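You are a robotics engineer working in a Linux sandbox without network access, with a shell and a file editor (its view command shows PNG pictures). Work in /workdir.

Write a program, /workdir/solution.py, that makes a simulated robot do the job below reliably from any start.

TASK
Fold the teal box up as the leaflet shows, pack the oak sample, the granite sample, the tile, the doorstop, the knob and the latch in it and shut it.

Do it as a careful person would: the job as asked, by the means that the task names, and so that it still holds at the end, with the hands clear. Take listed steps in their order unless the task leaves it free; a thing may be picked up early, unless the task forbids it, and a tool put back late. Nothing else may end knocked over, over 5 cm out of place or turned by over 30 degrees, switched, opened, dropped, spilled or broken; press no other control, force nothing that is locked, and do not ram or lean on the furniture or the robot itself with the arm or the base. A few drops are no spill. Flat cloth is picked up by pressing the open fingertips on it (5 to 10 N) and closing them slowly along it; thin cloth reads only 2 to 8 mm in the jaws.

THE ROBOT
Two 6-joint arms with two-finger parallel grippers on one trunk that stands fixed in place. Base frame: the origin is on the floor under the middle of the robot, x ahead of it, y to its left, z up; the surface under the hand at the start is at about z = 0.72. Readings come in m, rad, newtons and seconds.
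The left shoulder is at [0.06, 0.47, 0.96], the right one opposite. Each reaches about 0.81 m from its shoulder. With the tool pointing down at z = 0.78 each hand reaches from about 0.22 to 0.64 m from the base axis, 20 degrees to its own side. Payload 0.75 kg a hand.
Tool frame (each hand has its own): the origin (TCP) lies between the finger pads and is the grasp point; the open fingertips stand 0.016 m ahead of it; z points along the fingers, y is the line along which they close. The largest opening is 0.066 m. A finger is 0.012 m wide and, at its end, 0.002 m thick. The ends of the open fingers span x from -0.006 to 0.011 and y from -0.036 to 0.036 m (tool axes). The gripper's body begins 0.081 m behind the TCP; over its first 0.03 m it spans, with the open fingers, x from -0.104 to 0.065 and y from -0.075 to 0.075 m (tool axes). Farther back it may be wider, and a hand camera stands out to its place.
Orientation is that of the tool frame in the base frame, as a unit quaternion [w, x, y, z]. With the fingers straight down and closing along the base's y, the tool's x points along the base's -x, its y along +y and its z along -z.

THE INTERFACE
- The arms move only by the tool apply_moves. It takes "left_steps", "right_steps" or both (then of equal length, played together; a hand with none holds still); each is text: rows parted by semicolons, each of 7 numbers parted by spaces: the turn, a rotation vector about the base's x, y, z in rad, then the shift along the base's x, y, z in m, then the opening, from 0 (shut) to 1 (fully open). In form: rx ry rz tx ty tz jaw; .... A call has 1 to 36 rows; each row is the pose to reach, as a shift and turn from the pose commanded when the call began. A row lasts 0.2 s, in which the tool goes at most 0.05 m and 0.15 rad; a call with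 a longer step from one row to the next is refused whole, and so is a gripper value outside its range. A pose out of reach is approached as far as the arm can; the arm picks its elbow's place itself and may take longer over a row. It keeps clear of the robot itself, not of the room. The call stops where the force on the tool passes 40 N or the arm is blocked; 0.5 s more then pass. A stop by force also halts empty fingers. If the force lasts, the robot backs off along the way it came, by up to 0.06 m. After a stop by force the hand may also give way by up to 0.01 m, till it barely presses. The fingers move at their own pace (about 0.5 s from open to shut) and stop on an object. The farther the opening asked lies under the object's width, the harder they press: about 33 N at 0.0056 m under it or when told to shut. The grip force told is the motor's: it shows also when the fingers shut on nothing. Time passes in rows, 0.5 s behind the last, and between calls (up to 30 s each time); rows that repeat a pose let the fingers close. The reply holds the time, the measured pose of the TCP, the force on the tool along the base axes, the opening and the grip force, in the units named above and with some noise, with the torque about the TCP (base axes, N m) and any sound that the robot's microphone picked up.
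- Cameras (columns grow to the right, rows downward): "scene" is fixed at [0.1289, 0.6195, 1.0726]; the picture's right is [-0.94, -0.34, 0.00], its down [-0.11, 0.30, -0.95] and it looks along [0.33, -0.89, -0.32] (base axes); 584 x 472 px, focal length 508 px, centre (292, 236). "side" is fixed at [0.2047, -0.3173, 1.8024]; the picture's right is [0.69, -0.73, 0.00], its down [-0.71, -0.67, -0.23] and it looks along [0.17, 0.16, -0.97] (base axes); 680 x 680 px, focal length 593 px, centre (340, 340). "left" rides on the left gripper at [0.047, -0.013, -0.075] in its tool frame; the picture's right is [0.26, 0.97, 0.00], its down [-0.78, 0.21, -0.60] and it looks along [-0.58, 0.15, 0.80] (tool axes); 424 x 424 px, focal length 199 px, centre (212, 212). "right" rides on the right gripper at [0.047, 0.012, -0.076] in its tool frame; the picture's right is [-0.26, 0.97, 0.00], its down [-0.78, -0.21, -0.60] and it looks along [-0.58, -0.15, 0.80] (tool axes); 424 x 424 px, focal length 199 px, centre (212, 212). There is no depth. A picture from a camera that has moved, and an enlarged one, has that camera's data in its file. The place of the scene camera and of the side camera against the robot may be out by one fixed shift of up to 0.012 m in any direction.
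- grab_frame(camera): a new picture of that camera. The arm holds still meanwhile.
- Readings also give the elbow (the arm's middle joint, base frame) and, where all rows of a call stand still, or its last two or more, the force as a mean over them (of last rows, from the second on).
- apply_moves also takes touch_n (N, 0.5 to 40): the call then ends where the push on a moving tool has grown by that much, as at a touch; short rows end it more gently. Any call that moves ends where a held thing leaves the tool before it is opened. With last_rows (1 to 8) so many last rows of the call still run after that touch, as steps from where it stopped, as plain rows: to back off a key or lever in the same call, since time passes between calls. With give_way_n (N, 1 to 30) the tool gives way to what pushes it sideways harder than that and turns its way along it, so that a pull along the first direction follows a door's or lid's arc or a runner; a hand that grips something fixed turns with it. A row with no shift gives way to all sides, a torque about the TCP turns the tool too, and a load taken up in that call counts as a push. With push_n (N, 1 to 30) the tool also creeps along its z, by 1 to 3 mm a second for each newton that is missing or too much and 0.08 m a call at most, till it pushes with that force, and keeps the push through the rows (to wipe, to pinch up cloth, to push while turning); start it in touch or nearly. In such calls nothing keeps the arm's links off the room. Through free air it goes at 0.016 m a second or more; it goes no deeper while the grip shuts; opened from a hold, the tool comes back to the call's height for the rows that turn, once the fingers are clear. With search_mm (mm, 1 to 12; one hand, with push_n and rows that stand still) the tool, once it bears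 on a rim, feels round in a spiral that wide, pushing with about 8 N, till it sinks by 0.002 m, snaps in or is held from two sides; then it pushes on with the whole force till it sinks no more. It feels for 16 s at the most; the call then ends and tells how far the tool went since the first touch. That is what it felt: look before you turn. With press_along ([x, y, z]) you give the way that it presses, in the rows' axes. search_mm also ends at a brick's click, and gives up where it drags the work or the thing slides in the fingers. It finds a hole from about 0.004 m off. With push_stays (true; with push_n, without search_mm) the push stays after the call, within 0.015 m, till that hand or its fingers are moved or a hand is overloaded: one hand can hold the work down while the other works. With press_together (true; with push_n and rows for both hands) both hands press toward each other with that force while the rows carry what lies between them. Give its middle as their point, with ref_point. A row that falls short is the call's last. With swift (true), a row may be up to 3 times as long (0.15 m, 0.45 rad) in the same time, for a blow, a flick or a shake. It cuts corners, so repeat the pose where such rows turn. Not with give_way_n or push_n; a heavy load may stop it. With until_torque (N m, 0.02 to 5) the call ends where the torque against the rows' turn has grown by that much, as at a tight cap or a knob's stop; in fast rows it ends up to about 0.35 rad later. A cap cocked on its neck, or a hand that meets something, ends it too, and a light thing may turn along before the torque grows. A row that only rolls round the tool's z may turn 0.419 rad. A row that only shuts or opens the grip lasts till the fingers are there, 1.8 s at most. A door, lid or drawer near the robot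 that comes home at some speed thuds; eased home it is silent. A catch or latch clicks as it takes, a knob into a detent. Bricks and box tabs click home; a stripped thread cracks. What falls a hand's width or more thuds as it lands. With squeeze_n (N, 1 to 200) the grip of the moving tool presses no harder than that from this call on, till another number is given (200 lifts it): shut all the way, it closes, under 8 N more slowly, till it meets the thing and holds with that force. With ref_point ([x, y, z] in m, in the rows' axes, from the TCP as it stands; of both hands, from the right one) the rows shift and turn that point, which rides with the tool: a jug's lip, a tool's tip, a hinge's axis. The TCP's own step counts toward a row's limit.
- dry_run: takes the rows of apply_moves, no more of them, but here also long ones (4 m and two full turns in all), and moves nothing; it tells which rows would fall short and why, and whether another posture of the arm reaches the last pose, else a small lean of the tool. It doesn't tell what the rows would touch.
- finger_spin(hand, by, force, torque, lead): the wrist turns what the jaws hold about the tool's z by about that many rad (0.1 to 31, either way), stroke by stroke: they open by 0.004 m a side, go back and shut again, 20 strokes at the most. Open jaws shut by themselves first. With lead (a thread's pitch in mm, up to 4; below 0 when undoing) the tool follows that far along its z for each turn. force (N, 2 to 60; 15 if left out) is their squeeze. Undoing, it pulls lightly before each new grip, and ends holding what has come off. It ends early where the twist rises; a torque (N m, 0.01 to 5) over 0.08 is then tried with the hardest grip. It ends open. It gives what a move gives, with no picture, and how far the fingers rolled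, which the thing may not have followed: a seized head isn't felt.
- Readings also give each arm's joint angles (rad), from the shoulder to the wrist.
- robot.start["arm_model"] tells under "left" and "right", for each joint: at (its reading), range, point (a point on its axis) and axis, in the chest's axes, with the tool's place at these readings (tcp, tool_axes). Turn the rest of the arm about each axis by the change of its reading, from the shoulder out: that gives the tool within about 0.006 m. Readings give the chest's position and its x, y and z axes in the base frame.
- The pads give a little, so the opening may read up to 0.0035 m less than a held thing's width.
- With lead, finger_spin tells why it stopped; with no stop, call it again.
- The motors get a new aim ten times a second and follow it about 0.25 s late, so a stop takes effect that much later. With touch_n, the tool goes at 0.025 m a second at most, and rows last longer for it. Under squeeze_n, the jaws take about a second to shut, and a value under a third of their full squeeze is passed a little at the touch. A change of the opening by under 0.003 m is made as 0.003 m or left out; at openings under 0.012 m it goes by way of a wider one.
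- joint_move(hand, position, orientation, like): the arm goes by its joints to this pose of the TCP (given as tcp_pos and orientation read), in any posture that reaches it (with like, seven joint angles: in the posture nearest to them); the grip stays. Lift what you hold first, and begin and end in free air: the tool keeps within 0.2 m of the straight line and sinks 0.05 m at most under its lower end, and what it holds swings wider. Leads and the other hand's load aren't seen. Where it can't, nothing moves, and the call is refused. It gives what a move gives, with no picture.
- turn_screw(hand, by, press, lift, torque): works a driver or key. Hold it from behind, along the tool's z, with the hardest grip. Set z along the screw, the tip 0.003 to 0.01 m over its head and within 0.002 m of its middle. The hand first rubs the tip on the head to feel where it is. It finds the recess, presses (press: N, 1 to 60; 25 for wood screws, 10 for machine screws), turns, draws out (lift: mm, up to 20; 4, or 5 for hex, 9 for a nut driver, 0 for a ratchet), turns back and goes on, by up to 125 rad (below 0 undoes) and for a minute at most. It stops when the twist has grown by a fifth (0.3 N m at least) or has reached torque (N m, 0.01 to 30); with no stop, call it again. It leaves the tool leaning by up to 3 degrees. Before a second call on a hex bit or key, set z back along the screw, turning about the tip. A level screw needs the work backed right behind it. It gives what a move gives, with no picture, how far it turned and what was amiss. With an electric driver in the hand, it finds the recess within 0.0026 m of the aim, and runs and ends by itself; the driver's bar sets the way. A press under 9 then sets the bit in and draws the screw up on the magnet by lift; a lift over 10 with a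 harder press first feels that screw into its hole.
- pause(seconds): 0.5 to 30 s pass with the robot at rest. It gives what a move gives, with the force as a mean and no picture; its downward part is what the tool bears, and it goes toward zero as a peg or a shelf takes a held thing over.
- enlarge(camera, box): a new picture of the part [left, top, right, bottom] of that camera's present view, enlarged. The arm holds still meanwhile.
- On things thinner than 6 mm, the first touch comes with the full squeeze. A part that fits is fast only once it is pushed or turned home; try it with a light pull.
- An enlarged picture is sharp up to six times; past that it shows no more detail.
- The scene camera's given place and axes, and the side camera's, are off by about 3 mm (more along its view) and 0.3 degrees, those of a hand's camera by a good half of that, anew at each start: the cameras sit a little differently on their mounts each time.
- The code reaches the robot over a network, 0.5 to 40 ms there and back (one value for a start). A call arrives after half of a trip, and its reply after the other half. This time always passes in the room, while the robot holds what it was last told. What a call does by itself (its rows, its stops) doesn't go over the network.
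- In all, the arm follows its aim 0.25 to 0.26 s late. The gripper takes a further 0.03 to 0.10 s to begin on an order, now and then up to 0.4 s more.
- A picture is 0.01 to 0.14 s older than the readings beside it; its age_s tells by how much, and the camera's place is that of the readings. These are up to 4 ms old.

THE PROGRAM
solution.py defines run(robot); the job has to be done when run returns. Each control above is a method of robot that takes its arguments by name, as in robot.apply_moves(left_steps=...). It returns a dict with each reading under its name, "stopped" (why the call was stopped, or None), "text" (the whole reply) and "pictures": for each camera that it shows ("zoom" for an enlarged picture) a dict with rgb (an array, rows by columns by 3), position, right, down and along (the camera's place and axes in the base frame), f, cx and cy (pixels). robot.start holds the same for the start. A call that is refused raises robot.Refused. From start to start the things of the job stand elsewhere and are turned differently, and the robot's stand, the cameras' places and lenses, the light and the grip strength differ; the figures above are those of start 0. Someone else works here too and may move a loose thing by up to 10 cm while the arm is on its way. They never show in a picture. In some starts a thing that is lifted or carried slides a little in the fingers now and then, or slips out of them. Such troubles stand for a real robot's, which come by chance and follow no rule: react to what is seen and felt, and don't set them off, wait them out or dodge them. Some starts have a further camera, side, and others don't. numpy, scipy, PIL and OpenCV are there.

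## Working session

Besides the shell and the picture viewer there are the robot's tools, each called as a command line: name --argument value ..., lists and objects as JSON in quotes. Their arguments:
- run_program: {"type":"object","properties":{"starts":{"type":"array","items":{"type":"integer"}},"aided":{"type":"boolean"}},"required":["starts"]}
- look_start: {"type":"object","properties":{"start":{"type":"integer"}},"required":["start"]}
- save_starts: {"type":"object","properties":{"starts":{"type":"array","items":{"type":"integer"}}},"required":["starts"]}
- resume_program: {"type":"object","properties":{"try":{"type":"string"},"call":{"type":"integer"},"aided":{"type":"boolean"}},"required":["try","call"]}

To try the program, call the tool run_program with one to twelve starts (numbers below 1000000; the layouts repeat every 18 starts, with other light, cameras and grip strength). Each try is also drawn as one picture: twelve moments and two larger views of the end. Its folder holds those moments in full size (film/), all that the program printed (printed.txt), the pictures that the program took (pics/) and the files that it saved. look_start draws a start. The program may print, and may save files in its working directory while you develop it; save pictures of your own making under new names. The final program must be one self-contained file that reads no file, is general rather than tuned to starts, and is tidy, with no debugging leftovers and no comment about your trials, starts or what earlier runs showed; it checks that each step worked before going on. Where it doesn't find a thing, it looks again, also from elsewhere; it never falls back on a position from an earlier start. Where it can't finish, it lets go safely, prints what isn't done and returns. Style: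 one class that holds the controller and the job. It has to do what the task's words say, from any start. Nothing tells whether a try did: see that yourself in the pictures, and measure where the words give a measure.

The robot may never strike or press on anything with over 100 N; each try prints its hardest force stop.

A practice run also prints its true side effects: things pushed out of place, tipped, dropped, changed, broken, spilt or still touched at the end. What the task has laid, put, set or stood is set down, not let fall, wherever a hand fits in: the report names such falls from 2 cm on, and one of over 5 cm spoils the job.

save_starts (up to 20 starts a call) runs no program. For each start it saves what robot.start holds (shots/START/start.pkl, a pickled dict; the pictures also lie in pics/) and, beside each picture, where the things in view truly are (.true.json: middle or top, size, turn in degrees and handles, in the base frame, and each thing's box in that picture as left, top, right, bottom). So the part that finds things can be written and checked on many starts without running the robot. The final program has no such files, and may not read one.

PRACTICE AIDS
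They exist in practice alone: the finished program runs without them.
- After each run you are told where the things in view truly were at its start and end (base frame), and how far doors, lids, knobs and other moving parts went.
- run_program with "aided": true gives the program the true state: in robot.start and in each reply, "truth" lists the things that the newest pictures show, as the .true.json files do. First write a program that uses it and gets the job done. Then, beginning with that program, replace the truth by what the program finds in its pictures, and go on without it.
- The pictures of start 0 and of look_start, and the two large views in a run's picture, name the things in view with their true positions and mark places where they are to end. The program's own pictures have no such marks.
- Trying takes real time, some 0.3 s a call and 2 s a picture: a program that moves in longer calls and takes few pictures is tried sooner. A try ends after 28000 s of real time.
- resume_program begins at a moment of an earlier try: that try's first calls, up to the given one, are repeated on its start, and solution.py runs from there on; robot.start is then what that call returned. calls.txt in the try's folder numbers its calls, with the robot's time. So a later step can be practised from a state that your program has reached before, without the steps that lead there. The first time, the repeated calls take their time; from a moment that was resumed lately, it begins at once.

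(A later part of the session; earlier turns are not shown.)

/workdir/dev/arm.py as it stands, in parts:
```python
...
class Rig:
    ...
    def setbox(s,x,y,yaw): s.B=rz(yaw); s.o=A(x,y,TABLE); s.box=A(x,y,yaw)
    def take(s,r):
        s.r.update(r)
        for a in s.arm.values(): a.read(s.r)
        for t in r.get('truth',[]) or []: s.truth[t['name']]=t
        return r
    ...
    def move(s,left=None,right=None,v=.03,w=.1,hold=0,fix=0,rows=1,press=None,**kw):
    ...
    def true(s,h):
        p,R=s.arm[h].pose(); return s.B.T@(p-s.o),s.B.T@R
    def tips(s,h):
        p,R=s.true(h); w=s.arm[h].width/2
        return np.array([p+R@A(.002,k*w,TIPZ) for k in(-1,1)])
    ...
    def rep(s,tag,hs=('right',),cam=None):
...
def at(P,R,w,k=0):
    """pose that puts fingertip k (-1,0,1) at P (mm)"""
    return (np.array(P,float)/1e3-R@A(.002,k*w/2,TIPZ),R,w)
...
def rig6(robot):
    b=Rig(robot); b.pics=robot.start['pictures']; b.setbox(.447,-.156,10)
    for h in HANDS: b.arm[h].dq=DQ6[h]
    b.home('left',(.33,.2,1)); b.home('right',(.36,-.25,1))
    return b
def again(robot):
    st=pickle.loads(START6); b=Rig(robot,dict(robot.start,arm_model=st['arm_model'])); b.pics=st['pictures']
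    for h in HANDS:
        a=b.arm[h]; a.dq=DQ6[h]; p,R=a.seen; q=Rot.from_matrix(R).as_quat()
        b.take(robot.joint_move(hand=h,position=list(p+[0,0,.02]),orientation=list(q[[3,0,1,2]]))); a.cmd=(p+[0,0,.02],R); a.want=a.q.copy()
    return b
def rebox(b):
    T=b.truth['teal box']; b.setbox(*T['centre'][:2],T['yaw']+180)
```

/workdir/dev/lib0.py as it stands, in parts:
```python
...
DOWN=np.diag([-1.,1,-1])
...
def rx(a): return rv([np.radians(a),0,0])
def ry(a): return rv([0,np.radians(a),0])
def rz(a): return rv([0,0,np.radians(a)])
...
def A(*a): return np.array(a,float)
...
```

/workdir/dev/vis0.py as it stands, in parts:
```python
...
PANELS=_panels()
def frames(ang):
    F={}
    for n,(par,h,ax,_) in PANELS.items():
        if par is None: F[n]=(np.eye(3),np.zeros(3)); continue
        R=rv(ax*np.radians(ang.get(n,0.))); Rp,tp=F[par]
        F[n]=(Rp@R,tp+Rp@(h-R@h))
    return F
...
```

View /workdir/v/a.png

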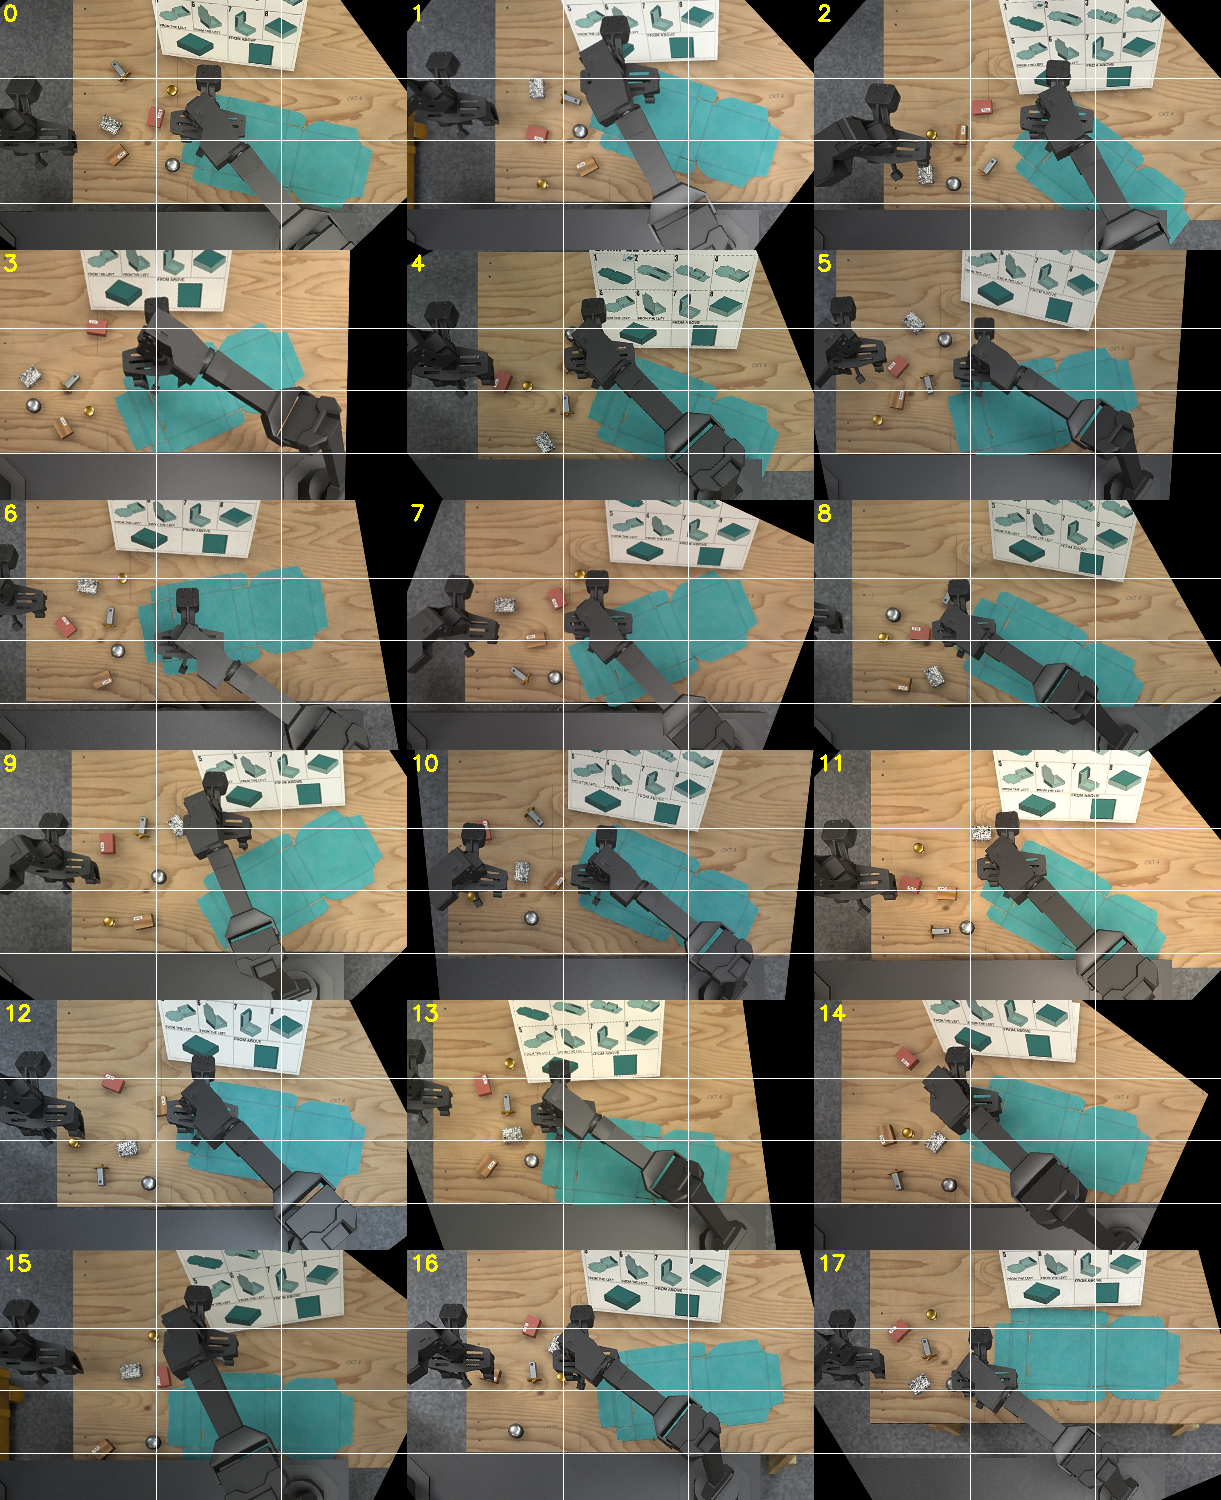

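```bash
cd /workdir/dev
cat > hing.py <<'E'
def cs(t): return np.cos(np.radians(t)),np.sin(np.radians(t))
def hinge(name,ang={}):
    par,h,ax,_=PANELS[name]; R,t=frames(ang)[par]; a=R@ax; n=R[:,2]
    return (t+R@h)*1e3,np.cross(n,a),n,a
def hp(Hn,s,U,N,th,w,k=0,roll=1,wg=None):
    """fingertip k (+1 outer, -1 inner, 0 middle) at (U,N) from the hinge, tool pointing at the hinge from angle th"""
    H,u,n,a=Hn; c,sn=cs(th); z=-(c*u+sn*n); y=roll*(sn*u-c*n); R=np.c_[np.cross(y,z),y,z]
    p,_,_=at(H+s*a+U*u+N*n,R,(w if wg is None else wg)/1e3,k*roll); return p,R,w/1e3
def polar(r,th): c,s=cs(th); return r*c,r*s
def about(pose,H,R): p,Q,w=pose; H=np.array(H)/1e3; return H+R@(p-H),R@Q,w
def angs(b): return {t['name'][9:]:t['now'] for t in b.r.get('truth',[]) if 'now' in t}
E
cat > e19.py <<'E'
def run(robot):
    b=rig6(robot); a=b.arm['right']
    def P(t,w,y=-95,z=3,x=-117,wg=62): 
        p,R,_=at((x,y,z),rx(-t)@DOWN,wg/1e3,1); return p,R,w/1e3
    t0=-2.4
    b.move(right=[P(t0,65.9,z=60,wg=63),P(t0,65.9,z=7,wg=63)],fix=2)
    b.move(right=P(t0,65.9,wg=63),press=17,rows=4)
    b.move(right=P(t0,0),squeeze_n=7); b.rep('sq w%.1f'%(a.width*1e3))
    for t in(15,30,48):
        b.move(right=P(t,0,wg=a.width*1e3),w=.04)
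    b.rep('t%.1f w%.1f'%(t,a.width*1e3))
    b.move(right=P(t,65.9),squeeze_n=200); b.move(right=P(20,65.9)); b.rep('open')
    b.move(right=P(20,65.9,z=50),press=0); b.rep('up'); rebox(b)
    # edge grip, tool upright
    def E(th,w,z=6): return about(at((-122,-98.2-28,z),rz(90)@DOWN,w/1e3),(-96.5,0,1.5),ry(th))
    b.move(right=[E(0,62,50),E(0,62,20)],fix=1); b.move(right=E(0,62),v=.01,fix=1); b.rep('in')
    b.move(right=E(0,0),squeeze_n=25); b.rep('grip w%.1f'%(a.width*1e3))
    x0=b.box.copy()
    for t in np.linspace(0,1,4)[1:]:
        b.setbox(*(x0+t*(A(.45,-.33,0)-x0))); b.move(right=E(0,0,7))
    b.move(right=E(0,0)); b.rep('dragged')
    last=0
    for th in(15,30,45,55):
        b.move(right=[E(t,0) for t in np.linspace(last,th,3)[1:]]); b.rep('th%d w%.1f'%(th,a.width*1e3)); last=th
    b.move(right=[E(t,0) for t in(45,35,25)]); b.rep('back')
    b.move(right=E(25,56),squeeze_n=200); b.rep('open')
    b.move(right=E(25,56,80)); b.rep('off'); rebox(b)
    b.move(right=at((-120,0,120),rz(90)@DOWN,.04)); b.rep('end')
E
./mk lib0.py kin0.py vis0.py arm.py hing.py e19.py
```

```text
(no output)
```

run_program --starts '[6]' --aided true

```text
start 6: the program ran to its end; ended at 38 s after 28 calls; force stops 0; side effects: none; picture: runs/029_start6/film.png
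truly, at the start (base frame, m): teal box middle [0.447, -0.156, 0.721], turned -170.0 degrees; oak sample middle [0.268, 0.173, 0.729], turned -67.0 degrees; teal box inside top [0.447, -0.158, 0.723], turned -170.0 degrees; granite sample middle [0.565, 0.218, 0.729], turned -100.0 degrees; tile middle [0.437, 0.289, 0.729], turned 39.0 degrees; doorstop middle [0.36, 0.123, 0.731], turned -65.0 degrees; knob middle [0.588, 0.107, 0.731], turned -72.0 degrees; latch middle [0.464, 0.148, 0.73], turned 172.0 degrees; teal box right front ear middle [0.306, -0.051, 0.721], turned to -0.0 degrees (shut 90.0, open 0.0); teal box right side middle [0.327, -0.177, 0.721], turned to 0.0 degrees (shut 90.0, open 0.0); teal box front wall middle [0.425, -0.032, 0.721], turned to -0.0 degrees (shut 90.0, open 0.0); teal box wall top middle [0.421, -0.004, 0.721], turned to -0.0 degrees (shut 90.0, open 0.0); teal box inner wall middle [0.416, 0.023, 0.721], turned to 0.0 degrees (shut 90.0, open 0.0); teal box right back ear middle [0.349, -0.301, 0.721], turned to 0.0 degrees (shut 90.0, open 0.0); teal box back wall middle [0.468, -0.281, 0.721], turned to -0.0 degrees (shut 90.0, open 0.0); teal box left front ear middle [0.544, -0.01, 0.721], turned to -0.0 degrees (shut 90.0, open 0.0)
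truly, at the end (base frame, m): teal box middle [0.451, -0.333, 0.722], turned 179.0 degrees; oak sample middle [0.268, 0.173, 0.729], turned -67.0 degrees; teal box inside top [0.451, -0.334, 0.723], turned 179.0 degrees; granite sample middle [0.565, 0.218, 0.729], turned -100.0 degrees; tile middle [0.437, 0.289, 0.729], turned 39.0 degrees; doorstop middle [0.36, 0.123, 0.731], turned -65.0 degrees; knob middle [0.588, 0.107, 0.731], turned -72.0 degrees; latch middle [0.464, 0.148, 0.73], turned 172.0 degrees; teal box right side middle [0.332, -0.331, 0.732], turned to 24.6 degrees (shut 90.0, open 0.0); teal box right back ear middle [0.335, -0.455, 0.74], turned to 19.3 degrees (shut 90.0, open 0.0); teal box right front ear middle [0.335, -0.203, 0.732], turned to 0.0 degrees (shut 90.0, open 0.0); teal box front wall middle [0.453, -0.206, 0.722], turned to 0.0 degrees (shut 90.0, open 0.0); teal box back wall middle [0.449, -0.459, 0.722], turned to -0.1 degrees (shut 90.0, open 0.0); teal box wall top middle [0.454, -0.178, 0.721], turned to 0.0 degrees (shut 90.0, open 0.0); teal box inner wall middle [0.454, -0.151, 0.722], turned to 0.0 degrees (shut 90.0, open 0.0); teal box left side middle [0.573, -0.334, 0.722], turned to 0.4 degrees (shut 90.0, open 0.0)
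truly, parts that move: teal box right front ear turns from 90 (shut) to 0 (open) degrees: -0 at the start, -0 to 0.1 on the way, 0 at the end; teal box right side turns from 90 (shut) to 0 (open) degrees: 0 at the start, -0.1 to 54.9 on the way, 24.6 at the end; teal box front wall turns from 90 (shut) to 0 (open) degrees: -0 at the start, -0 to -0 on the way, 0 at the end; teal box wall top turns from 90 (shut) to 0 (open) degrees: -0 at the start, -0 to -0 on the way, 0 at the end; teal box inner wall turns from 90 (shut) to 0 (open) degrees: 0 at the start, 0 to 0 on the way, 0 at the end; teal box right back ear turns from 90 (shut) to 0 (open) degrees: 0 at the start, 0 to 50.5 on the way, 19.3 at the end; teal box back wall turns from 90 (shut) to 0 (open) degrees: -0 at the start, -0.5 to 0.1 on the way, -0.1 at the end; teal box left front ear turns from 90 (shut) to 0 (open) degrees: -0 at the start, -0 to -0 on the way, -0 at the end
[-118.2, -154.5, 0.7], [-118.8, -95.5, 3.1]] e=[-1.5  1.   0.2] F=[-7. -1. 26.] g=8.3 {}[([0.0, 0.0, 2.0], 0, 0)]
[t48.0 w52.7] r tips [[-119.5, -133.4, 42.9], [-119.1, -98.0, 3.8]] e=[-1.8 -2.2 -0.3] F=[-1. -4. 26.] g=6.5 {'right back ear': 50.5}[([0.0, 0.0, 2.0], 0, 0)]
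[open] r tips [[-119.1, -157.7, 25.4], [-117.9, -97.2, 3.4]] e=[-1.4 -3.4  0.7] F=[ 0. -2. 15.] g=0.1 {'right back ear': 20.7}[([0.0, 0.0, 2.0], 0, 0)]
[up] r tips [[-117.2, -155.0, 71.0], [-117.0, -93.4, 48.5]] e=[-0.1 -0.  -0.9] F=[-0. -0. -4.] g=0.1 {'right back ear': 20.7}[([0.0, 0.0, 2.0], 0, 0)]
[in] r tips [[-90.6, -126.1, 5.7], [-153.2, -126.3, 5.8]] e=[ 0.1 -0.  -0.3] F=[-3. -1.  3.] g=0.1 {'right back ear': 20.7}[([0.0, 0.0, 2.0], 0, 0)]
[grip w42.4] r tips [[-98.8, -125.5, 5.5], [-141.2, -125.5, 5.3]] e=[ 1.9  0.6 -0.6] F=[-2. -0.  2.] g=23.3 {'right back ear': 20.6}[([1.0, -0.0, 2.0], -1, 0)]
[dragged] r tips [[-98.8, -125.7, 5.3], [-141.2, -126.0, 5.0]] e=[ 1.8  0.4 -0.9] F=[-1. -0.  6.] g=22.8 {'right back ear': 19.9}[([0.0, 0.0, 2.0], 0, 0)]
[th15 w42.4] r tips [[-97.6, -125.0, 7.0], [-138.6, -125.2, 17.5]] e=[ 1.7  1.1 -0.2] F=[-2.  0.  2.] g=22.0 {'right back ear': 19.6, 'right side': 14.4}[([0.0, 1.0, 2.0], 0, 0)]
[th30 w42.4] r tips [[-96.2, -125.0, 7.6], [-133.1, -125.3, 28.5]] e=[ 1.6  1.2 -0.1] F=[-4. -1.  3.] g=22.4 {'right back ear': 20.0, 'right side': 29.5}[([0.0, 1.0, 2.0], 0, 0)]
[th45 w42.4] r tips [[-94.7, -125.1, 7.2], [-124.9, -125.4, 37.0]] e=[ 1.5  1.  -0.5] F=[-4.  1.  3.] g=22.6 {'right back ear': 19.9, 'right side': 44.6}[([1.0, 0.0, 2.0], 0, 0)]
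[th55 w42.4] r tips [[-93.9, -124.9, 6.6], [-118.3, -125.3, 41.3]] e=[ 1.3  1.2 -1. ] F=[-3.  0.  2.] g=22.6 {'right back ear': 20.0, 'right side': 54.9, 'left side': 0.4}[([1.0, 0.0, 2.0], 0, 0)]
[back] r tips [[-96.4, -127.3, 7.4], [-134.9, -127.2, 25.2]] e=[ 2. -1. -0.] F=[ 4.  0. -4.] g=22.9 {'right back ear': 19.3, 'right side': 24.7}[([2.0, -2.0, 2.0], -1, 0)]
[open] r tips [[-90.2, -127.3, 4.4], [-141.4, -127.2, 28.0]] e=[ 1.8 -1.  -0.1] F=[ 4.  1. -4.] g=0.0 {'right back ear': 19.3, 'right side': 24.6}[([1.0, -3.0, 2.0], -1, 0)]
[off] r tips [[-60.2, -126.3, 69.7], [-111.4, -126.0, 93.5]] e=[ 0.6  0.1 -1.8] F=[-1.  1. -3.] g=0.1 {'right back ear': 19.3, 'right side': 24.6, 'left side': 0.4}[([1.0, -3.0, 2.0], -1, 0)]
[end] r tips [[-99.8, -0.4, 119.0], [-139.5, -0.3, 119.1]] e=[ 0.4 -0.4 -0.9] F=[ 3.  2. -2.] g=0.0 {'right side': 24.6, 'right back ear': 19.3, 'left side': 0.4}[([0.0, 0.0, 2.0], 0, 0)]
```

```bash
cd /workdir/dev; cat > e20.py <<'E'
def run(robot):
    b=again(robot); a=b.arm['right']; b.setbox(.451,-.333,-1); b.rep('start')
    Hn=hinge('side-'); print(Hn)
    R=b.true('right')[1]; roll=1 if R[:,1]@Hn[1]>0 else -1
    def F(s,U,N,th,w,k=0,wg=None): return hp(Hn,s,U,N,th,w,k,roll,wg)
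    s=0; tt=65
    c,sn=cs(tt)
    b.move(right=[F(s,38+50*c,3+50*sn,tt,30,1),F(s,38+25*c,3+25*sn,tt,30,1)],fix=1); b.rep('out')
    b.move(right=F(s,42,2,tt,30,1),v=.012,fix=1); b.rep('in')
    b.move(right=F(s,*polar(19,45),tt,12),rows=3); b.rep('half w%.1f'%(a.width*1e3))
    b.move(right=F(s,*polar(19,tt),tt,0),rows=2); b.rep('grip w%.1f'%(a.width*1e3))
    last=tt
    for th in(90,110,125,138):
        b.move(right=[F(s,*polar(18,t),t,0) for t in np.linspace(last,th,4)[1:]]); b.rep('th%d w%.1f'%(th,a.width*1e3),cam='scene'); last=th
E
./mk lib0.py kin0.py vis0.py st6.py arm.py hing.py e20.py; tail -2 ../runs/029_start6/calls.txt | cut -c1-100
```

```text
27 36.5 s apply_moves
28 38.0 s apply_moves
```

resume_program --try "runs/029_start6" --call 28 --aided true

```text
start 6: the program ran to its end; ended at 52 s after 15 calls; force stops 0; side effects: sb box right side is still touched; picture: runs/030_start6/film.png
truly, at the start (base frame, m): teal box middle [0.447, -0.156, 0.721], turned -170.0 degrees; oak sample middle [0.268, 0.173, 0.729], turned -67.0 degrees; teal box inside top [0.447, -0.158, 0.723], turned -170.0 degrees; granite sample middle [0.565, 0.218, 0.729], turned -100.0 degrees; tile middle [0.437, 0.289, 0.729], turned 39.0 degrees; doorstop middle [0.36, 0.123, 0.731], turned -65.0 degrees; knob middle [0.588, 0.107, 0.731], turned -72.0 degrees; latch middle [0.464, 0.148, 0.73], turned 172.0 degrees; teal box right front ear middle [0.306, -0.051, 0.721], turned to -0.0 degrees (shut 90.0, open 0.0); teal box right side middle [0.327, -0.177, 0.721], turned to 0.0 degrees (shut 90.0, open 0.0); teal box front wall middle [0.425, -0.032, 0.721], turned to -0.0 degrees (shut 90.0, open 0.0); teal box wall top middle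 [0.421, -0.004, 0.721], turned to -0.0 degrees (shut 90.0, open 0.0); teal box inner wall middle [0.416, 0.023, 0.721], turned to 0.0 degrees (shut 90.0, open 0.0); teal box right back ear middle [0.349, -0.301, 0.721], turned to 0.0 degrees (shut 90.0, open 0.0); teal box back wall middle [0.468, -0.281, 0.721], turned to -0.0 degrees (shut 90.0, open 0.0); teal box left front ear middle [0.544, -0.01, 0.721], turned to -0.0 degrees (shut 90.0, open 0.0)
truly, at the end (base frame, m): teal box middle [0.445, -0.329, 0.721], turned -180.0 degrees; oak sample middle [0.268, 0.173, 0.729], turned -67.0 degrees; teal box inside top [0.445, -0.331, 0.723], turned -180.0 degrees; granite sample middle [0.565, 0.218, 0.729], turned -100.0 degrees; tile middle [0.437, 0.289, 0.729], turned 39.0 degrees; doorstop middle [0.36, 0.123, 0.731], turned -65.0 degrees; knob middle [0.588, 0.107, 0.731], turned -72.0 degrees; latch middle [0.464, 0.148, 0.73], turned 172.0 degrees; teal box right side middle [0.367, -0.33, 0.738], turned to 136.6 degrees (shut 90.0, open 0.0); teal box right front ear middle [0.365, -0.202, 0.739], turned to -1.9 degrees (shut 90.0, open 0.0); teal box right back ear middle [0.367, -0.455, 0.739], turned to -1.0 degrees (shut 90.0, open 0.0); teal box front wall middle [0.444, -0.203, 0.722], turned to 0.5 degrees (shut 90.0, open 0.0); teal box back wall middle [0.446, -0.455, 0.721], turned to 0.0 degrees (shut 90.0, open 0.0); teal box wall top middle [0.444, -0.175, 0.722], turned to 0.1 degrees (shut 90.0, open 0.0); teal box left side middle [0.566, -0.328, 0.722], turned to 0.4 degrees (shut 90.0, open 0.0); teal box inner wall middle [0.444, -0.147, 0.722], turned to -0.0 degrees (shut 90.0, open 0.0)
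truly, parts that move: teal box right front ear turns from 90 (shut) to 0 (open) degrees: -0 at the start, -1.9 to 0.1 on the way, -1.9 at the end; teal box right side turns from 90 (shut) to 0 (open) degrees: 0 at the start, -0.1 to 136.6 on the way, 136.6 at the end; teal box front wall turns from 90 (shut) to 0 (open) degrees: -0 at the start, -0 to 0.5 on the way, 0.5 at the end; teal box wall top turns from 90 (shut) to 0 (open) degrees: -0 at the start, -0 to 0.1 on the way, 0.1 at the end; teal box inner wall turns from 90 (shut) to 0 (open) degrees: 0 at the start, 0 to 0 on the way, -0 at the end; teal box right back ear turns from 90 (shut) to 0 (open) degrees: 0 at the start, -1 to 50.5 on the way, -1 at the end; teal box back wall turns from 90 (shut) to 0 (open) degrees: -0 at the start, -1.8 to 0.1 on the way, 0 at the end; teal box left front ear turns from 90 (shut) to 0 (open) degrees: -0 at the start, -0 to -0 on the way, -0 at the end
[start] r tips [[-105.3, -3.8, 129.7], [-145.0, -3.5, 130.4]] e=[0. 0. 0.] F=[-0. -0. -3.] g=0.0 {'right side': 24.6, 'right back ear': 19.3, 'left side': 0.4}[([0.0, 0.0, 2.0], 0, 0)]
(array([-96.5,   0. ,   1.5]), array([-1.,  0.,  0.]), array([0., 0., 1.]), array([0., 1., 0.]))
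[out] r tips [[-117.6, 0.8, 39.5], [-144.6, 0.9, 27.0]] e=[ 0.4  0.8 -0.2] F=[-3. -2.  2.] g=0.0 {'right side': 24.6, 'right back ear': 19.3}[([0.0, 0.0, 2.0], 0, 0)]
[in] r tips [[-110.4, -1.6, 16.2], [-137.3, -1.6, 3.6]] e=[ 1.1 -1.5  0.1] F=[ 2.  1. -1.] g=0.0 {'right side': 24.6, 'right back ear': 19.3}[([0.0, 0.0, 2.0], 0, 0)]
[half w13.0] r tips [[-104.4, 1.4, 17.7], [-116.2, 1.2, 12.2]] e=[-0.4  1.3  0.1] F=[-1.  0. -2.] g=3.9 {'right side': 30.6, 'right back ear': 19.3}[([14.0, 2.0, 2.0], 0, 0)]
[grip w5.7] r tips [[-100.0, 3.3, 24.6], [-105.1, 3.3, 22.2]] e=[1.8 3.2 4.6] F=[-5.  0.  7.] g=23.3 {'right side': 46.6, 'right back ear': 19.3, 'left side': 0.4}[([16.0, 3.0, 1.0], 0, 0)]
[th90 w6.5] r tips [[-84.9, 2.9, 30.6], [-91.4, 2.8, 30.4]] e=[ 7.9  2.6 11. ] F=[-6. -5. 25.] g=25.8 {'right side': 68.8, 'right back ear': 19.3, 'left side': 0.4}[([20.0, 6.0, 1.0], 2, 0)]
[th110 w5.1] r tips [[-72.8, 3.0, 31.8], [-77.7, 3.0, 33.3]] e=[14.4  2.7 14.4] F=[ 3. -1. 23.] g=21.5 {'right side': 91.9, 'right back ear': 19.3, 'left side': 0.4}[([19.0, 6.0, 1.0], 2, 0)]
[th125 w7.0] r tips [[-68.7, 3.6, 30.3], [-74.6, 3.5, 34.0]] e=[13.8  3.3 16.4] F=[ 3. -1. 26.] g=28.0 {'right side': 100.6, 'right back ear': 19.1, 'front wall': 0.3, 'back wall': -1.8, 'left side': 0.4}[([19.0, 6.0, 2.0], 2, 0)]
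[th138 w2.4] r tips [[-78.8, 1.1, 19.7], [-80.4, 1.1, 21.5]] e=[3.5 1.  7.2] F=[-1. -2. 15.] g=12.5 {'right side': 136.6, 'right front ear': -1.9, 'right back ear': -1.0, 'front wall': 0.5, 'left side': 0.4}[([-6.0, 4.0, 1.0], 1, 0)]
```

```bash
cd /workdir/dev; cat > e20.py <<'E'
def run(robot):
    b=again(robot); a=b.arm['right']; b.setbox(.451,-.333,-1); b.rep('start')
    Hn=hinge('side-')
    R=b.true('right')[1]; roll=1 if R[:,1]@Hn[1]>0 else -1
    def F(s,U,N,th,w,k=0,wg=None): return hp(Hn,s,U,N,th,w,k,roll,wg)
    def G(t,c,th,w): C,S=cs(th); return F(0,t*C+c*S,t*S-c*C,th,w)
    s=0; tt=65
    b.move(right=[G(70,23,tt,30),G(40,23,tt,30)],fix=1); b.rep('out')
    b.move(right=G(18,22,tt,28),v=.012,fix=1); b.rep('in')
    b.move(right=G(18,22,tt,0)); b.rep('shut w%.1f'%(a.width*1e3))
    b.move(right=G(20,0,tt,0),rows=4); b.rep('grip w%.1f'%(a.width*1e3))
    last=tt
    for th in(90,110,125,138):
        b.move(right=[G(21,0,t,0) for t in np.linspace(last,th,4)[1:]]); b.rep('th%d w%.1f'%(th,a.width*1e3)); last=th
    b.move(right=G(32,0,138,0),rows=3); b.rep('slide w%.1f'%(a.width*1e3))
    b.move(right=G(40,0,138,0),rows=3); b.rep('slide w%.1f'%(a.width*1e3))
    for th,tt,f in((145,130,10),(150,120,15),(160,105,20),(168,95,25),(176,90,30)):
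        b.move(right=F(0,*(A(*polar(42,th))+A(0,1.5)),tt,0,1,wg=3+6*np.sin(np.radians(th-tt))),rows=3,press=f); b.rep('press%d w%.1f'%(th,a.width*1e3),cam='scene')
    b.move(right=F(0,*polar(42,150),90,30,1),rows=3,press=0); b.rep('rel')
    b.move(right=F(0,*polar(42,120),90,30,1),rows=3); b.rep('rel')
    b.move(right=F(0,*polar(42,90),90,30,1),rows=3); b.rep('rel')
    b.move(right=F(0,0,45,90,40),rows=3); b.rep('rel')
    b.move(right=F(0,0,90,90,40),rows=3); b.rep('rel')
E
./mk lib0.py kin0.py vis0.py st6.py arm.py hing.py e20.py
```

```text
(no output)
```

resume_program --try "runs/029_start6" --call 28 --aided true

```text
start 6: the program ran to its end; ended at 64 s after 27 calls; force stops 2, the hardest at 44 N; side effects: none; picture: runs/031_start6/film.png
truly, at the start (base frame, m): teal box middle [0.447, -0.156, 0.721], turned -170.0 degrees; oak sample middle [0.268, 0.173, 0.729], turned -67.0 degrees; teal box inside top [0.447, -0.158, 0.723], turned -170.0 degrees; granite sample middle [0.565, 0.218, 0.729], turned -100.0 degrees; tile middle [0.437, 0.289, 0.729], turned 39.0 degrees; doorstop middle [0.36, 0.123, 0.731], turned -65.0 degrees; knob middle [0.588, 0.107, 0.731], turned -72.0 degrees; latch middle [0.464, 0.148, 0.73], turned 172.0 degrees; teal box right front ear middle [0.306, -0.051, 0.721], turned to -0.0 degrees (shut 90.0, open 0.0); teal box right side middle [0.327, -0.177, 0.721], turned to 0.0 degrees (shut 90.0, open 0.0); teal box front wall middle [0.425, -0.032, 0.721], turned to -0.0 degrees (shut 90.0, open 0.0); teal box wall top middle [0.421, -0.004, 0.721], turned to -0.0 degrees (shut 90.0, open 0.0); teal box inner wall middle [0.416, 0.023, 0.721], turned to 0.0 degrees (shut 90.0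, open 0.0); teal box right back ear middle [0.349, -0.301, 0.721], turned to 0.0 degrees (shut 90.0, open 0.0); teal box back wall middle [0.468, -0.281, 0.721], turned to -0.0 degrees (shut 90.0, open 0.0); teal box left front ear middle [0.544, -0.01, 0.721], turned to -0.0 degrees (shut 90.0, open 0.0)
truly, at the end (base frame, m): teal box middle [0.501, -0.334, 0.722], turned 179.0 degrees; oak sample middle [0.268, 0.173, 0.729], turned -67.0 degrees; teal box inside top [0.501, -0.336, 0.723], turned 179.0 degrees; granite sample middle [0.565, 0.218, 0.729], turned -100.0 degrees; tile middle [0.437, 0.289, 0.729], turned 39.0 degrees; doorstop middle [0.36, 0.123, 0.731], turned -65.0 degrees; knob middle [0.588, 0.107, 0.731], turned -72.0 degrees; latch middle [0.464, 0.148, 0.73], turned 172.0 degrees; teal box right side middle [0.398, -0.332, 0.745], turned to 73.9 degrees (shut 90.0, open 0.0); teal box right front ear middle [0.4, -0.205, 0.745], turned to -1.3 degrees (shut 90.0, open 0.0); teal box right back ear middle [0.399, -0.457, 0.746], turned to 8.8 degrees (shut 90.0, open 0.0); teal box front wall middle [0.504, -0.208, 0.722], turned to 0.2 degrees (shut 90.0, open 0.0); teal box back wall middle [0.499, -0.46, 0.721], turned to -0.0 degrees (shut 90.0, open 0.0); teal box wall top middle [0.504, -0.18, 0.722], turned to 0.1 degrees (shut 90.0, open 0.0); teal box inner wall middle [0.505, -0.153, 0.722], turned to 0.0 degrees (shut 90.0, open 0.0); teal box right lid wing middle [0.385, -0.582, 0.722], turned to 0.1 degrees (shut 90.0, open 0.0)
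truly, parts that move: teal box right front ear turns from 90 (shut) to 0 (open) degrees: -0 at the start, -2.3 to -0 on the way, -1.3 at the end; teal box right side turns from 90 (shut) to 0 (open) degrees: 0 at the start, 0 to 136 on the way, 73.9 at the end; teal box front wall turns from 90 (shut) to 0 (open) degrees: -0 at the start, -0 to 1.5 on the way, 0.2 at the end; teal box wall top turns from 90 (shut) to 0 (open) degrees: -0 at the start, -0 to 0.1 on the way, 0.1 at the end; teal box inner wall turns from 90 (shut) to 0 (open) degrees: 0 at the start, 0 to 0 on the way, 0 at the end; teal box right back ear turns from 90 (shut) to 0 (open) degrees: 0 at the start, -1.7 to 19.4 on the way, 8.8 at the end; teal box back wall turns from 90 (shut) to 0 (open) degrees: -0 at the start, -7.7 to -0 on the way, -0 at the end; teal box left front ear turns from 90 (shut) to 0 (open) degrees: -0 at the start, -0 to -0 on the way, -0 at the end
ight back ear': -0.6, 'front wall': 0.7, 'back wall': -0.3, 'left side': 0.9}[([8.0, 1.0, 6.0], 2, 2)]
[press145 w1.9] r tips [[-60.8, -2.3, 22.2], [-62.2, -2.4, 23.4]] e=[-1.1 -2.2 -2.8] F=[5. 1. 3.] g=33.2 {'right side': 130.3, 'right front ear': -1.3, 'right back ear': 1.6, 'front wall': 0.7, 'back wall': -0.9, 'left side': 1.0}[([15.0, -1.0, 2.0], 2, 0)]
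[press150 w2.2] r tips [[-60.2, -2.2, 24.0], [-62.1, -2.3, 25.1]] e=[-3.5 -2.   2. ] F=[-1.  0. 14.] g=32.5 {'right side': 124.4, 'right front ear': -1.3, 'right back ear': 1.1, 'front wall': 0.7, 'left side': 1.0}[([17.0, 0.0, 1.0], 3, 0)]
[press160 w5.9] r tips [[-57.3, -2.1, 23.1], [-62.9, -2.2, 24.7]] e=[-6.7 -2.   7.4] F=[-7. -3. 31.] g=33.8 {'right side': 122.8, 'right front ear': -1.3, 'right back ear': 1.4, 'front wall': 0.7, 'left side': 1.0}[([17.0, 0.0, 1.0], 3, 0)]
STOP stopped in row 3 (right hand): the force on the tool passed its limit at 44 N (the reading
[press168 w1.9] r tips [[-56.6, -0.4, 24.7], [-58.5, -0.4, 25.0]] e=[0. 0. 0.] F=[-6. -3. 11.] g=32.9 {'right side': 97.5, 'right front ear': -1.3, 'right back ear': 8.9, 'front wall': 0.6, 'left side': 1.0}[([34.0, 1.0, 1.0], 2, 0)]
STOP stopped in row 3 (right hand): the force on the tool passed its limit at 43 N (the reading
[press176 w1.9] r tips [[-56.0, -0.1, 20.6], [-57.9, -0.1, 20.7]] e=[0. 0. 0.] F=[-2. -2. -0.] g=33.1 {'right side': 94.5, 'right front ear': -1.3, 'right back ear': 8.8, 'front wall': 0.6, 'left side': 1.0}[([36.0, -0.0, 3.0], 1, 1)]
[rel] r tips [[-24.2, 1.7, 28.4], [-53.9, 1.8, 27.9]] e=[5.9 1.6 5.7] F=[ 4.  2. -4.] g=0.1 {'right side': 77.5, 'right front ear': -1.3, 'right back ear': 8.8, 'left side': 0.9}[([50.0, -0.0, 2.0], 0, 0)]
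[rel] r tips [[-38.9, 2.0, 45.0], [-68.6, 2.1, 44.3]] e=[6.4 1.8 6.8] F=[ 3.  2. -4.] g=0.0 {'right side': 74.9, 'right front ear': -1.3, 'right back ear': 8.8, 'left side': 0.9}[([50.0, -0.0, 2.0], 0, 0)]
[rel] r tips [[-59.4, 2.5, 50.3], [-89.1, 2.7, 49.8]] e=[7.  2.4 6.6] F=[ 4.  1. -3.] g=0.1 {'right side': 73.9, 'right front ear': -1.3, 'right back ear': 8.8, 'left side': 0.9}[([50.0, -0.0, 2.0], 0, 0)]
[rel] r tips [[-68.6, 2.5, 53.5], [-108.3, 2.6, 52.7]] e=[7.8 2.3 6.6] F=[ 4.  2. -3.] g=0.1 {'right side': 73.9, 'right front ear': -1.3, 'right back ear': 8.8}[([50.0, -0.0, 2.0], 0, 0)]
[rel] r tips [[-71.0, 1.7, 98.0], [-110.7, 1.9, 97.3]] e=[5.4 1.6 6.2] F=[-1. -0. -3.] g=0.1 {'right side': 73.9, 'right front ear': -1.3, 'right back ear': 8.8}[([50.0, -0.0, 2.0], 0, 0)]
```

```bash
cd /workdir/dev; ./last 260 | head -14
```

```text
[start] r tips [[-105.0, -3.4, 129.4], [-144.7, -3.1, 130.3]] e=[0. 0. 0.] F=[-0. -0. -3.] g=0.0 {'right side': 24.6, 'right back ear': 19.3, 'left side': 0.4}[([0.0, 0.0, 2.0], 0, 0)]
[out] r tips [[-120.7, 0.3, 34.6], [-147.6, 0.7, 22.0]] e=[0.1 0.4 0.3] F=[-2. -1.  2.] g=0.1 {'right side': 24.6, 'right back ear': 19.3}[([0.0, 0.0, 2.0], 0, 0)]
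[in] r tips [[-110.6, 1.0, 15.2], [-137.5, 1.0, 2.6]] e=[-0.   0.9  0.4] F=[-3. -1.  3.] g=0.1 {'right side': 24.6, 'right back ear': 19.3, 'left side': 0.4}[([0.0, 0.0, 2.0], 0, 0)]
[shut w13.2] r tips [[-114.3, 1.8, 14.3], [-126.2, 1.9, 8.5]] e=[3.6 1.7 2.8] F=[-9. -3. 19.] g=33.3 {'right side': 28.4, 'right back ear': 19.3, 'left side': 0.4}[([3.0, 0.0, 1.0], -1, 0)]
[grip w3.2] r tips [[-100.6, 4.7, 25.9], [-103.5, 4.7, 24.5]] e=[2.7 4.5 5.5] F=[-6. -2.  9.] g=33.1 {'right side': 55.1, 'right back ear': 19.3, 'left side': 0.4}[([11.0, 2.0, 1.0], -1, 0)]
[th90 w2.2] r tips [[-85.3, 4.5, 30.8], [-87.5, 4.5, 30.7]] e=[9.6 4.3 8.3] F=[-1. -0. 16.] g=32.7 {'right side': 84.3, 'right back ear': 19.3, 'left side': 0.4}[([11.0, 3.0, 1.0], 0, 0)]
[th110 w2.7] r tips [[-76.5, 4.5, 30.3], [-79.1, 4.5, 31.1]] e=[11.   4.2  9.7] F=[ 1.  1. 17.] g=32.3 {'right side': 101.1, 'right back ear': 19.2, 'front wall': 0.4, 'back wall': -2.0, 'left side': 0.4}[([11.0, 3.0, 2.0], 0, 0)]
[th125 w3.0] r tips [[-70.8, 4.6, 29.2], [-73.3, 4.6, 30.8]] e=[11.8  4.3 11.7] F=[ 3.  2. 18.] g=33.4 {'right side': 115.0, 'right back ear': 19.4, 'front wall': 1.5, 'back wall': -7.7, 'left side': 0.4}[([11.0, 3.0, 4.0], 0, 1)]
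[th138 w1.9] r tips [[-75.7, 1.3, 20.0], [-77.0, 1.3, 21.4]] e=[4.4 1.2 5.4] F=[-1.  0. 11.] g=32.0 {'right side': 136.0, 'right front ear': -1.5, 'right back ear': -0.5, 'front wall': 0.7, 'left side': 0.4}[([-2.0, 1.0, 1.0], 1, 0)]
[slide w1.9] r tips [[-71.8, 0.6, 21.9], [-73.1, 0.5, 23.3]] e=[ 0.3  0.6 -0.3] F=[-6. -2.  3.] g=33.3 {'right side': 135.9, 'right front ear': -2.3, 'right back ear': -1.7, 'front wall': 0.7, 'left side': 0.5}[([2.0, 1.0, 3.0], 2, 1)]
[slide w1.9] r tips [[-65.5, 0.6, 27.6], [-66.8, 0.6, 29.0]] e=[0.6 0.6 0.1] F=[-6. -2.  2.] g=33.3 {'right side': 134.6, 'right front ear': -1.9, 'right back ear': -0.6, 'front wall': 0.7, 'back wall': -0.3, 'left side': 0.9}[([8.0, 1.0, 6.0], 2, 2)]
[press145 w1.9] r tips [[-60.8, -2.3, 22.2], [-62.2, -2.4, 23.4]] e=[-1.1 -2.2 -2.8] F=[5. 1. 3.] g=33.2 {'right side': 130.3, 'right front ear': -1.3, 'right back ear': 1.6, 'front wall': 0.7, 'back wall': -0.9, 'left side': 1.0}[([15.0, -1.0, 2.0], 2, 0)]
[press150 w2.2] r tips [[-60.2, -2.2, 24.0], [-62.1, -2.3, 25.1]] e=[-3.5 -2.   2. ] F=[-1.  0. 14.] g=32.5 {'right side': 124.4, 'right front ear': -1.3, 'right back ear': 1.1, 'front wall': 0.7, 'left side': 1.0}[([17.0, 0.0, 1.0], 3, 0)]
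[press160 w5.9] r tips [[-57.3, -2.1, 23.1], [-62.9, -2.2, 24.7]] e=[-6.7 -2.   7.4] F=[-7. -3. 31.] g=33.8 {'right side': 122.8, 'right front ear': -1.3, 'right back ear': 1.4, 'front wall': 0.7, 'left side': 1.0}[([17.0, 0.0, 1.0], 3, 0)]
```

```bash
cd /workdir/dev; cat > e21.py <<'E'
def run(robot):
    b=again(robot); a=b.arm['right']; b.setbox(.501,-.334,-1); b.rep('start')
    Hn=hinge('side-')
    R=b.true('right')[1]; roll=1 if R[:,1]@Hn[1]>0 else -1
    def F(s,U,N,th,w,k=0,wg=None): return hp(Hn,s,U,N,th,w,k,roll,wg)
    def G(t,c,th,w): C,S=cs(th); return F(0,t*C+c*S,t*S-c*C,th,w)
    def sh(tag): print(tag,'w%.1f'%(a.width*1e3),np.round(b.B.T@a.force),angs(b).get('right side'),np.round(b.tips('right').mean(0)*1e3,1))
    def cycle(top,wait,tt,move=None):
        b.move(right=[G(70,0,tt,24),G(24,0,tt,24)],fix=1)
        b.move(right=G(24,0,tt,0)); sh('grip')
        if move is not None:
            b.setbox(*move); b.move(right=G(26,0,tt,0))
        b.move(right=[G(26,0,t,0) for t in np.linspace(tt,top[0],6)[1:]]); sh('top')
        for t in top[1:]:
            r=b.move(right=G(26,0,t,0)); sh('top%d'%t)
            if abs(a.force).max()>25: break
        if wait: b.take(robot.pause(seconds=wait)); sh('waited')
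        b.move(right=[G(26,0,t,0) for t in np.linspace(t if top[1:] else top[0],tt+3,6)[1:]]); sh('back')
        b.move(right=G(26,0,tt+3,24)); b.move(right=G(70,0,tt+3,24)); sh('REST'); rebox(b)
        b.take(robot.pause(seconds=20)); sh('REST later')
    cycle([136],0,74,(.42,-.33,-25))
    cycle([136],30,76)
    cycle([136,142,146,150,154,158],0,78)
E
./mk lib0.py kin0.py vis0.py st6.py arm.py hing.py e21.py; tail -1 ../runs/031_start6/calls.txt
```

```text
55 64.1 s apply_moves
```

resume_program --try "runs/031_start6" --call 55 --aided true

```text
start 6: the program ran to its end; ended at 199 s after 32 calls; force stops 4, the hardest at 45 N; side effects: none; picture: runs/032_start6/film.png
truly, at the start (base frame, m): teal box middle [0.447, -0.156, 0.721], turned -170.0 degrees; oak sample middle [0.268, 0.173, 0.729], turned -67.0 degrees; teal box inside top [0.447, -0.158, 0.723], turned -170.0 degrees; granite sample middle [0.565, 0.218, 0.729], turned -100.0 degrees; tile middle [0.437, 0.289, 0.729], turned 39.0 degrees; doorstop middle [0.36, 0.123, 0.731], turned -65.0 degrees; knob middle [0.588, 0.107, 0.731], turned -72.0 degrees; latch middle [0.464, 0.148, 0.73], turned 172.0 degrees; teal box right front ear middle [0.306, -0.051, 0.721], turned to -0.0 degrees (shut 90.0, open 0.0); teal box right side middle [0.327, -0.177, 0.721], turned to 0.0 degrees (shut 90.0, open 0.0); teal box front wall middle [0.425, -0.032, 0.721], turned to -0.0 degrees (shut 90.0, open 0.0); teal box wall top middle [0.421, -0.004, 0.721], turned to -0.0 degrees (shut 90.0, open 0.0); teal box inner wall middle [0.416, 0.023, 0.721], turned to 0.0 degrees (shut 90.0, open 0.0); teal box right back ear middle [0.349, -0.301, 0.721], turned to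 0.0 degrees (shut 90.0, open 0.0); teal box back wall middle [0.468, -0.281, 0.721], turned to -0.0 degrees (shut 90.0, open 0.0); teal box left front ear middle [0.544, -0.01, 0.721], turned to -0.0 degrees (shut 90.0, open 0.0)
truly, at the end (base frame, m): teal box middle [0.418, -0.326, 0.722], turned 154.0 degrees; oak sample middle [0.268, 0.173, 0.729], turned -67.0 degrees; teal box inside top [0.417, -0.328, 0.723], turned 154.0 degrees; granite sample middle [0.565, 0.218, 0.729], turned -100.0 degrees; tile middle [0.437, 0.289, 0.729], turned 39.0 degrees; doorstop middle [0.36, 0.123, 0.731], turned -65.0 degrees; knob middle [0.588, 0.107, 0.731], turned -72.0 degrees; latch middle [0.464, 0.148, 0.73], turned 172.0 degrees; teal box right side middle [0.327, -0.283, 0.746], turned to 79.4 degrees (shut 90.0, open 0.0); teal box right front ear middle [0.381, -0.168, 0.745], turned to -1.3 degrees (shut 90.0, open 0.0); teal box right back ear middle [0.271, -0.396, 0.745], turned to -2.9 degrees (shut 90.0, open 0.0); teal box front wall middle [0.472, -0.212, 0.722], turned to 0.6 degrees (shut 90.0, open 0.0); teal box back wall middle [0.363, -0.44, 0.722], turned to -0.0 degrees (shut 90.0, open 0.0); teal box wall top middle [0.484, -0.187, 0.722], turned to 0.1 degrees (shut 90.0, open 0.0); teal box inner wall middle [0.496, -0.163, 0.722], turned to -0.0 degrees (shut 90.0, open 0.0); teal box left side middle [0.527, -0.379, 0.722], turned to 1.3 degrees (shut 90.0, open 0.0)
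truly, parts that move: teal box right front ear turns from 90 (shut) to 0 (open) degrees: -0 at the start, -12.2 to -0 on the way, -1.3 at the end; teal box right side turns from 90 (shut) to 0 (open) degrees: 0 at the start, 0 to 140.4 on the way, 79.4 at the end; teal box front wall turns from 90 (shut) to 0 (open) degrees: -0 at the start, -0 to 1.6 on the way, 0.6 at the end; teal box wall top turns from 90 (shut) to 0 (open) degrees: -0 at the start, -0 to 0.1 on the way, 0.1 at the end; teal box inner wall turns from 90 (shut) to 0 (open) degrees: 0 at the start, 0 to 0 on the way, -0 at the end; teal box right back ear turns from 90 (shut) to 0 (open) degrees: 0 at the start, -14.4 to 19.4 on the way, -2.9 at the end; teal box back wall turns from 90 (shut) to 0 (open) degrees: -0 at the start, -7.7 to 2.3 on the way, -0 at the end; teal box left front ear turns from 90 (shut) to 0 (open) degrees: -0 at the start, -0 to -0 on the way, -0 at the end
[start] r tips [[-127.8, -2.2, 107.1], [-167.5, -2.1, 107.6]] e=[0. 0. 0.] F=[ 0. -1. -2.] g=0.1 {'right side': 73.9, 'right back ear': 8.8, 'right front ear': -1.3}[([0.0, 0.0, 2.0], 0, 0)]
grip w1.9 [1. 0. 5.] 72.9 [-102.3    0.5   24.6]
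top w1.9 [-4. -3.  2.] 134.5 [-76.6  -1.2  18.8]
back w1.9 [ 1.  4. -3.] 76.8 [-102.1    1.7   26.7]
REST w23.8 [ 1.  3. -3.] 75.9 [-111.6    0.6   68.4]
REST later w23.8 [ 0.  1. -2.] 75.9 [-110.4    1.2   70.4]
grip w1.9 [-1. -3.  5.] 75.9 [-101.9   -0.    24.8]
top w1.9 [-3. -2.  2.] 134.2 [-76.5  -0.1  18.9]
waited w1.9 [-0.  1.  1.] 134.7 [-74.9   0.8  18.4]
back w1.9 [ 2.  3. -4.] 79.1 [-101.1    1.7   26.6]
REST w23.8 [-0. -1. -4.] 79.1 [-110.4   -1.    69.8]
REST later w23.8 [ 1.  1. -2.] 79.1 [-108.9   -0.1   73.4]
grip w1.9 [-2. -3.  1.] 77.9 [-101.8   -1.3   24.3]
top w1.9 [-3. -2.  2.] 134.6 [-77.3  -0.7  18.1]
top142 w2.2 [-3. -2.  4.] 137.8 [-75.3  -0.2  16.7]
top146 w2.7 [-5. -3.  6.] 139.8 [-74.9   0.2  15.8]
top150 w2.7 [-9. -7. 23.] 140.3 [-69.8   3.8  22. ]
STOP stopped in row 1 (right hand): the force on the tool passed its limit at 40 N (the reading
top154 w2.7 [-1. -0.  5.] 140.3 [-64.    7.1  30.9]
STOP stopped in row 2 (right hand): the force on the tool passed its limit at 45 N (the reading
top158 w2.7 [4. 4. 3.] 140.4 [-59.   10.7  37.3]
back w1.9 [ 4.  4. -4.] 79.2 [-98.2   2.2  31.9]
REST w23.8 [-1. -1. -4.] 79.4 [-105.9    1.7   75.9]
REST later w23.8 [ 1.  1. -3.] 79.4 [-105.1    1.5   79.4]
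```

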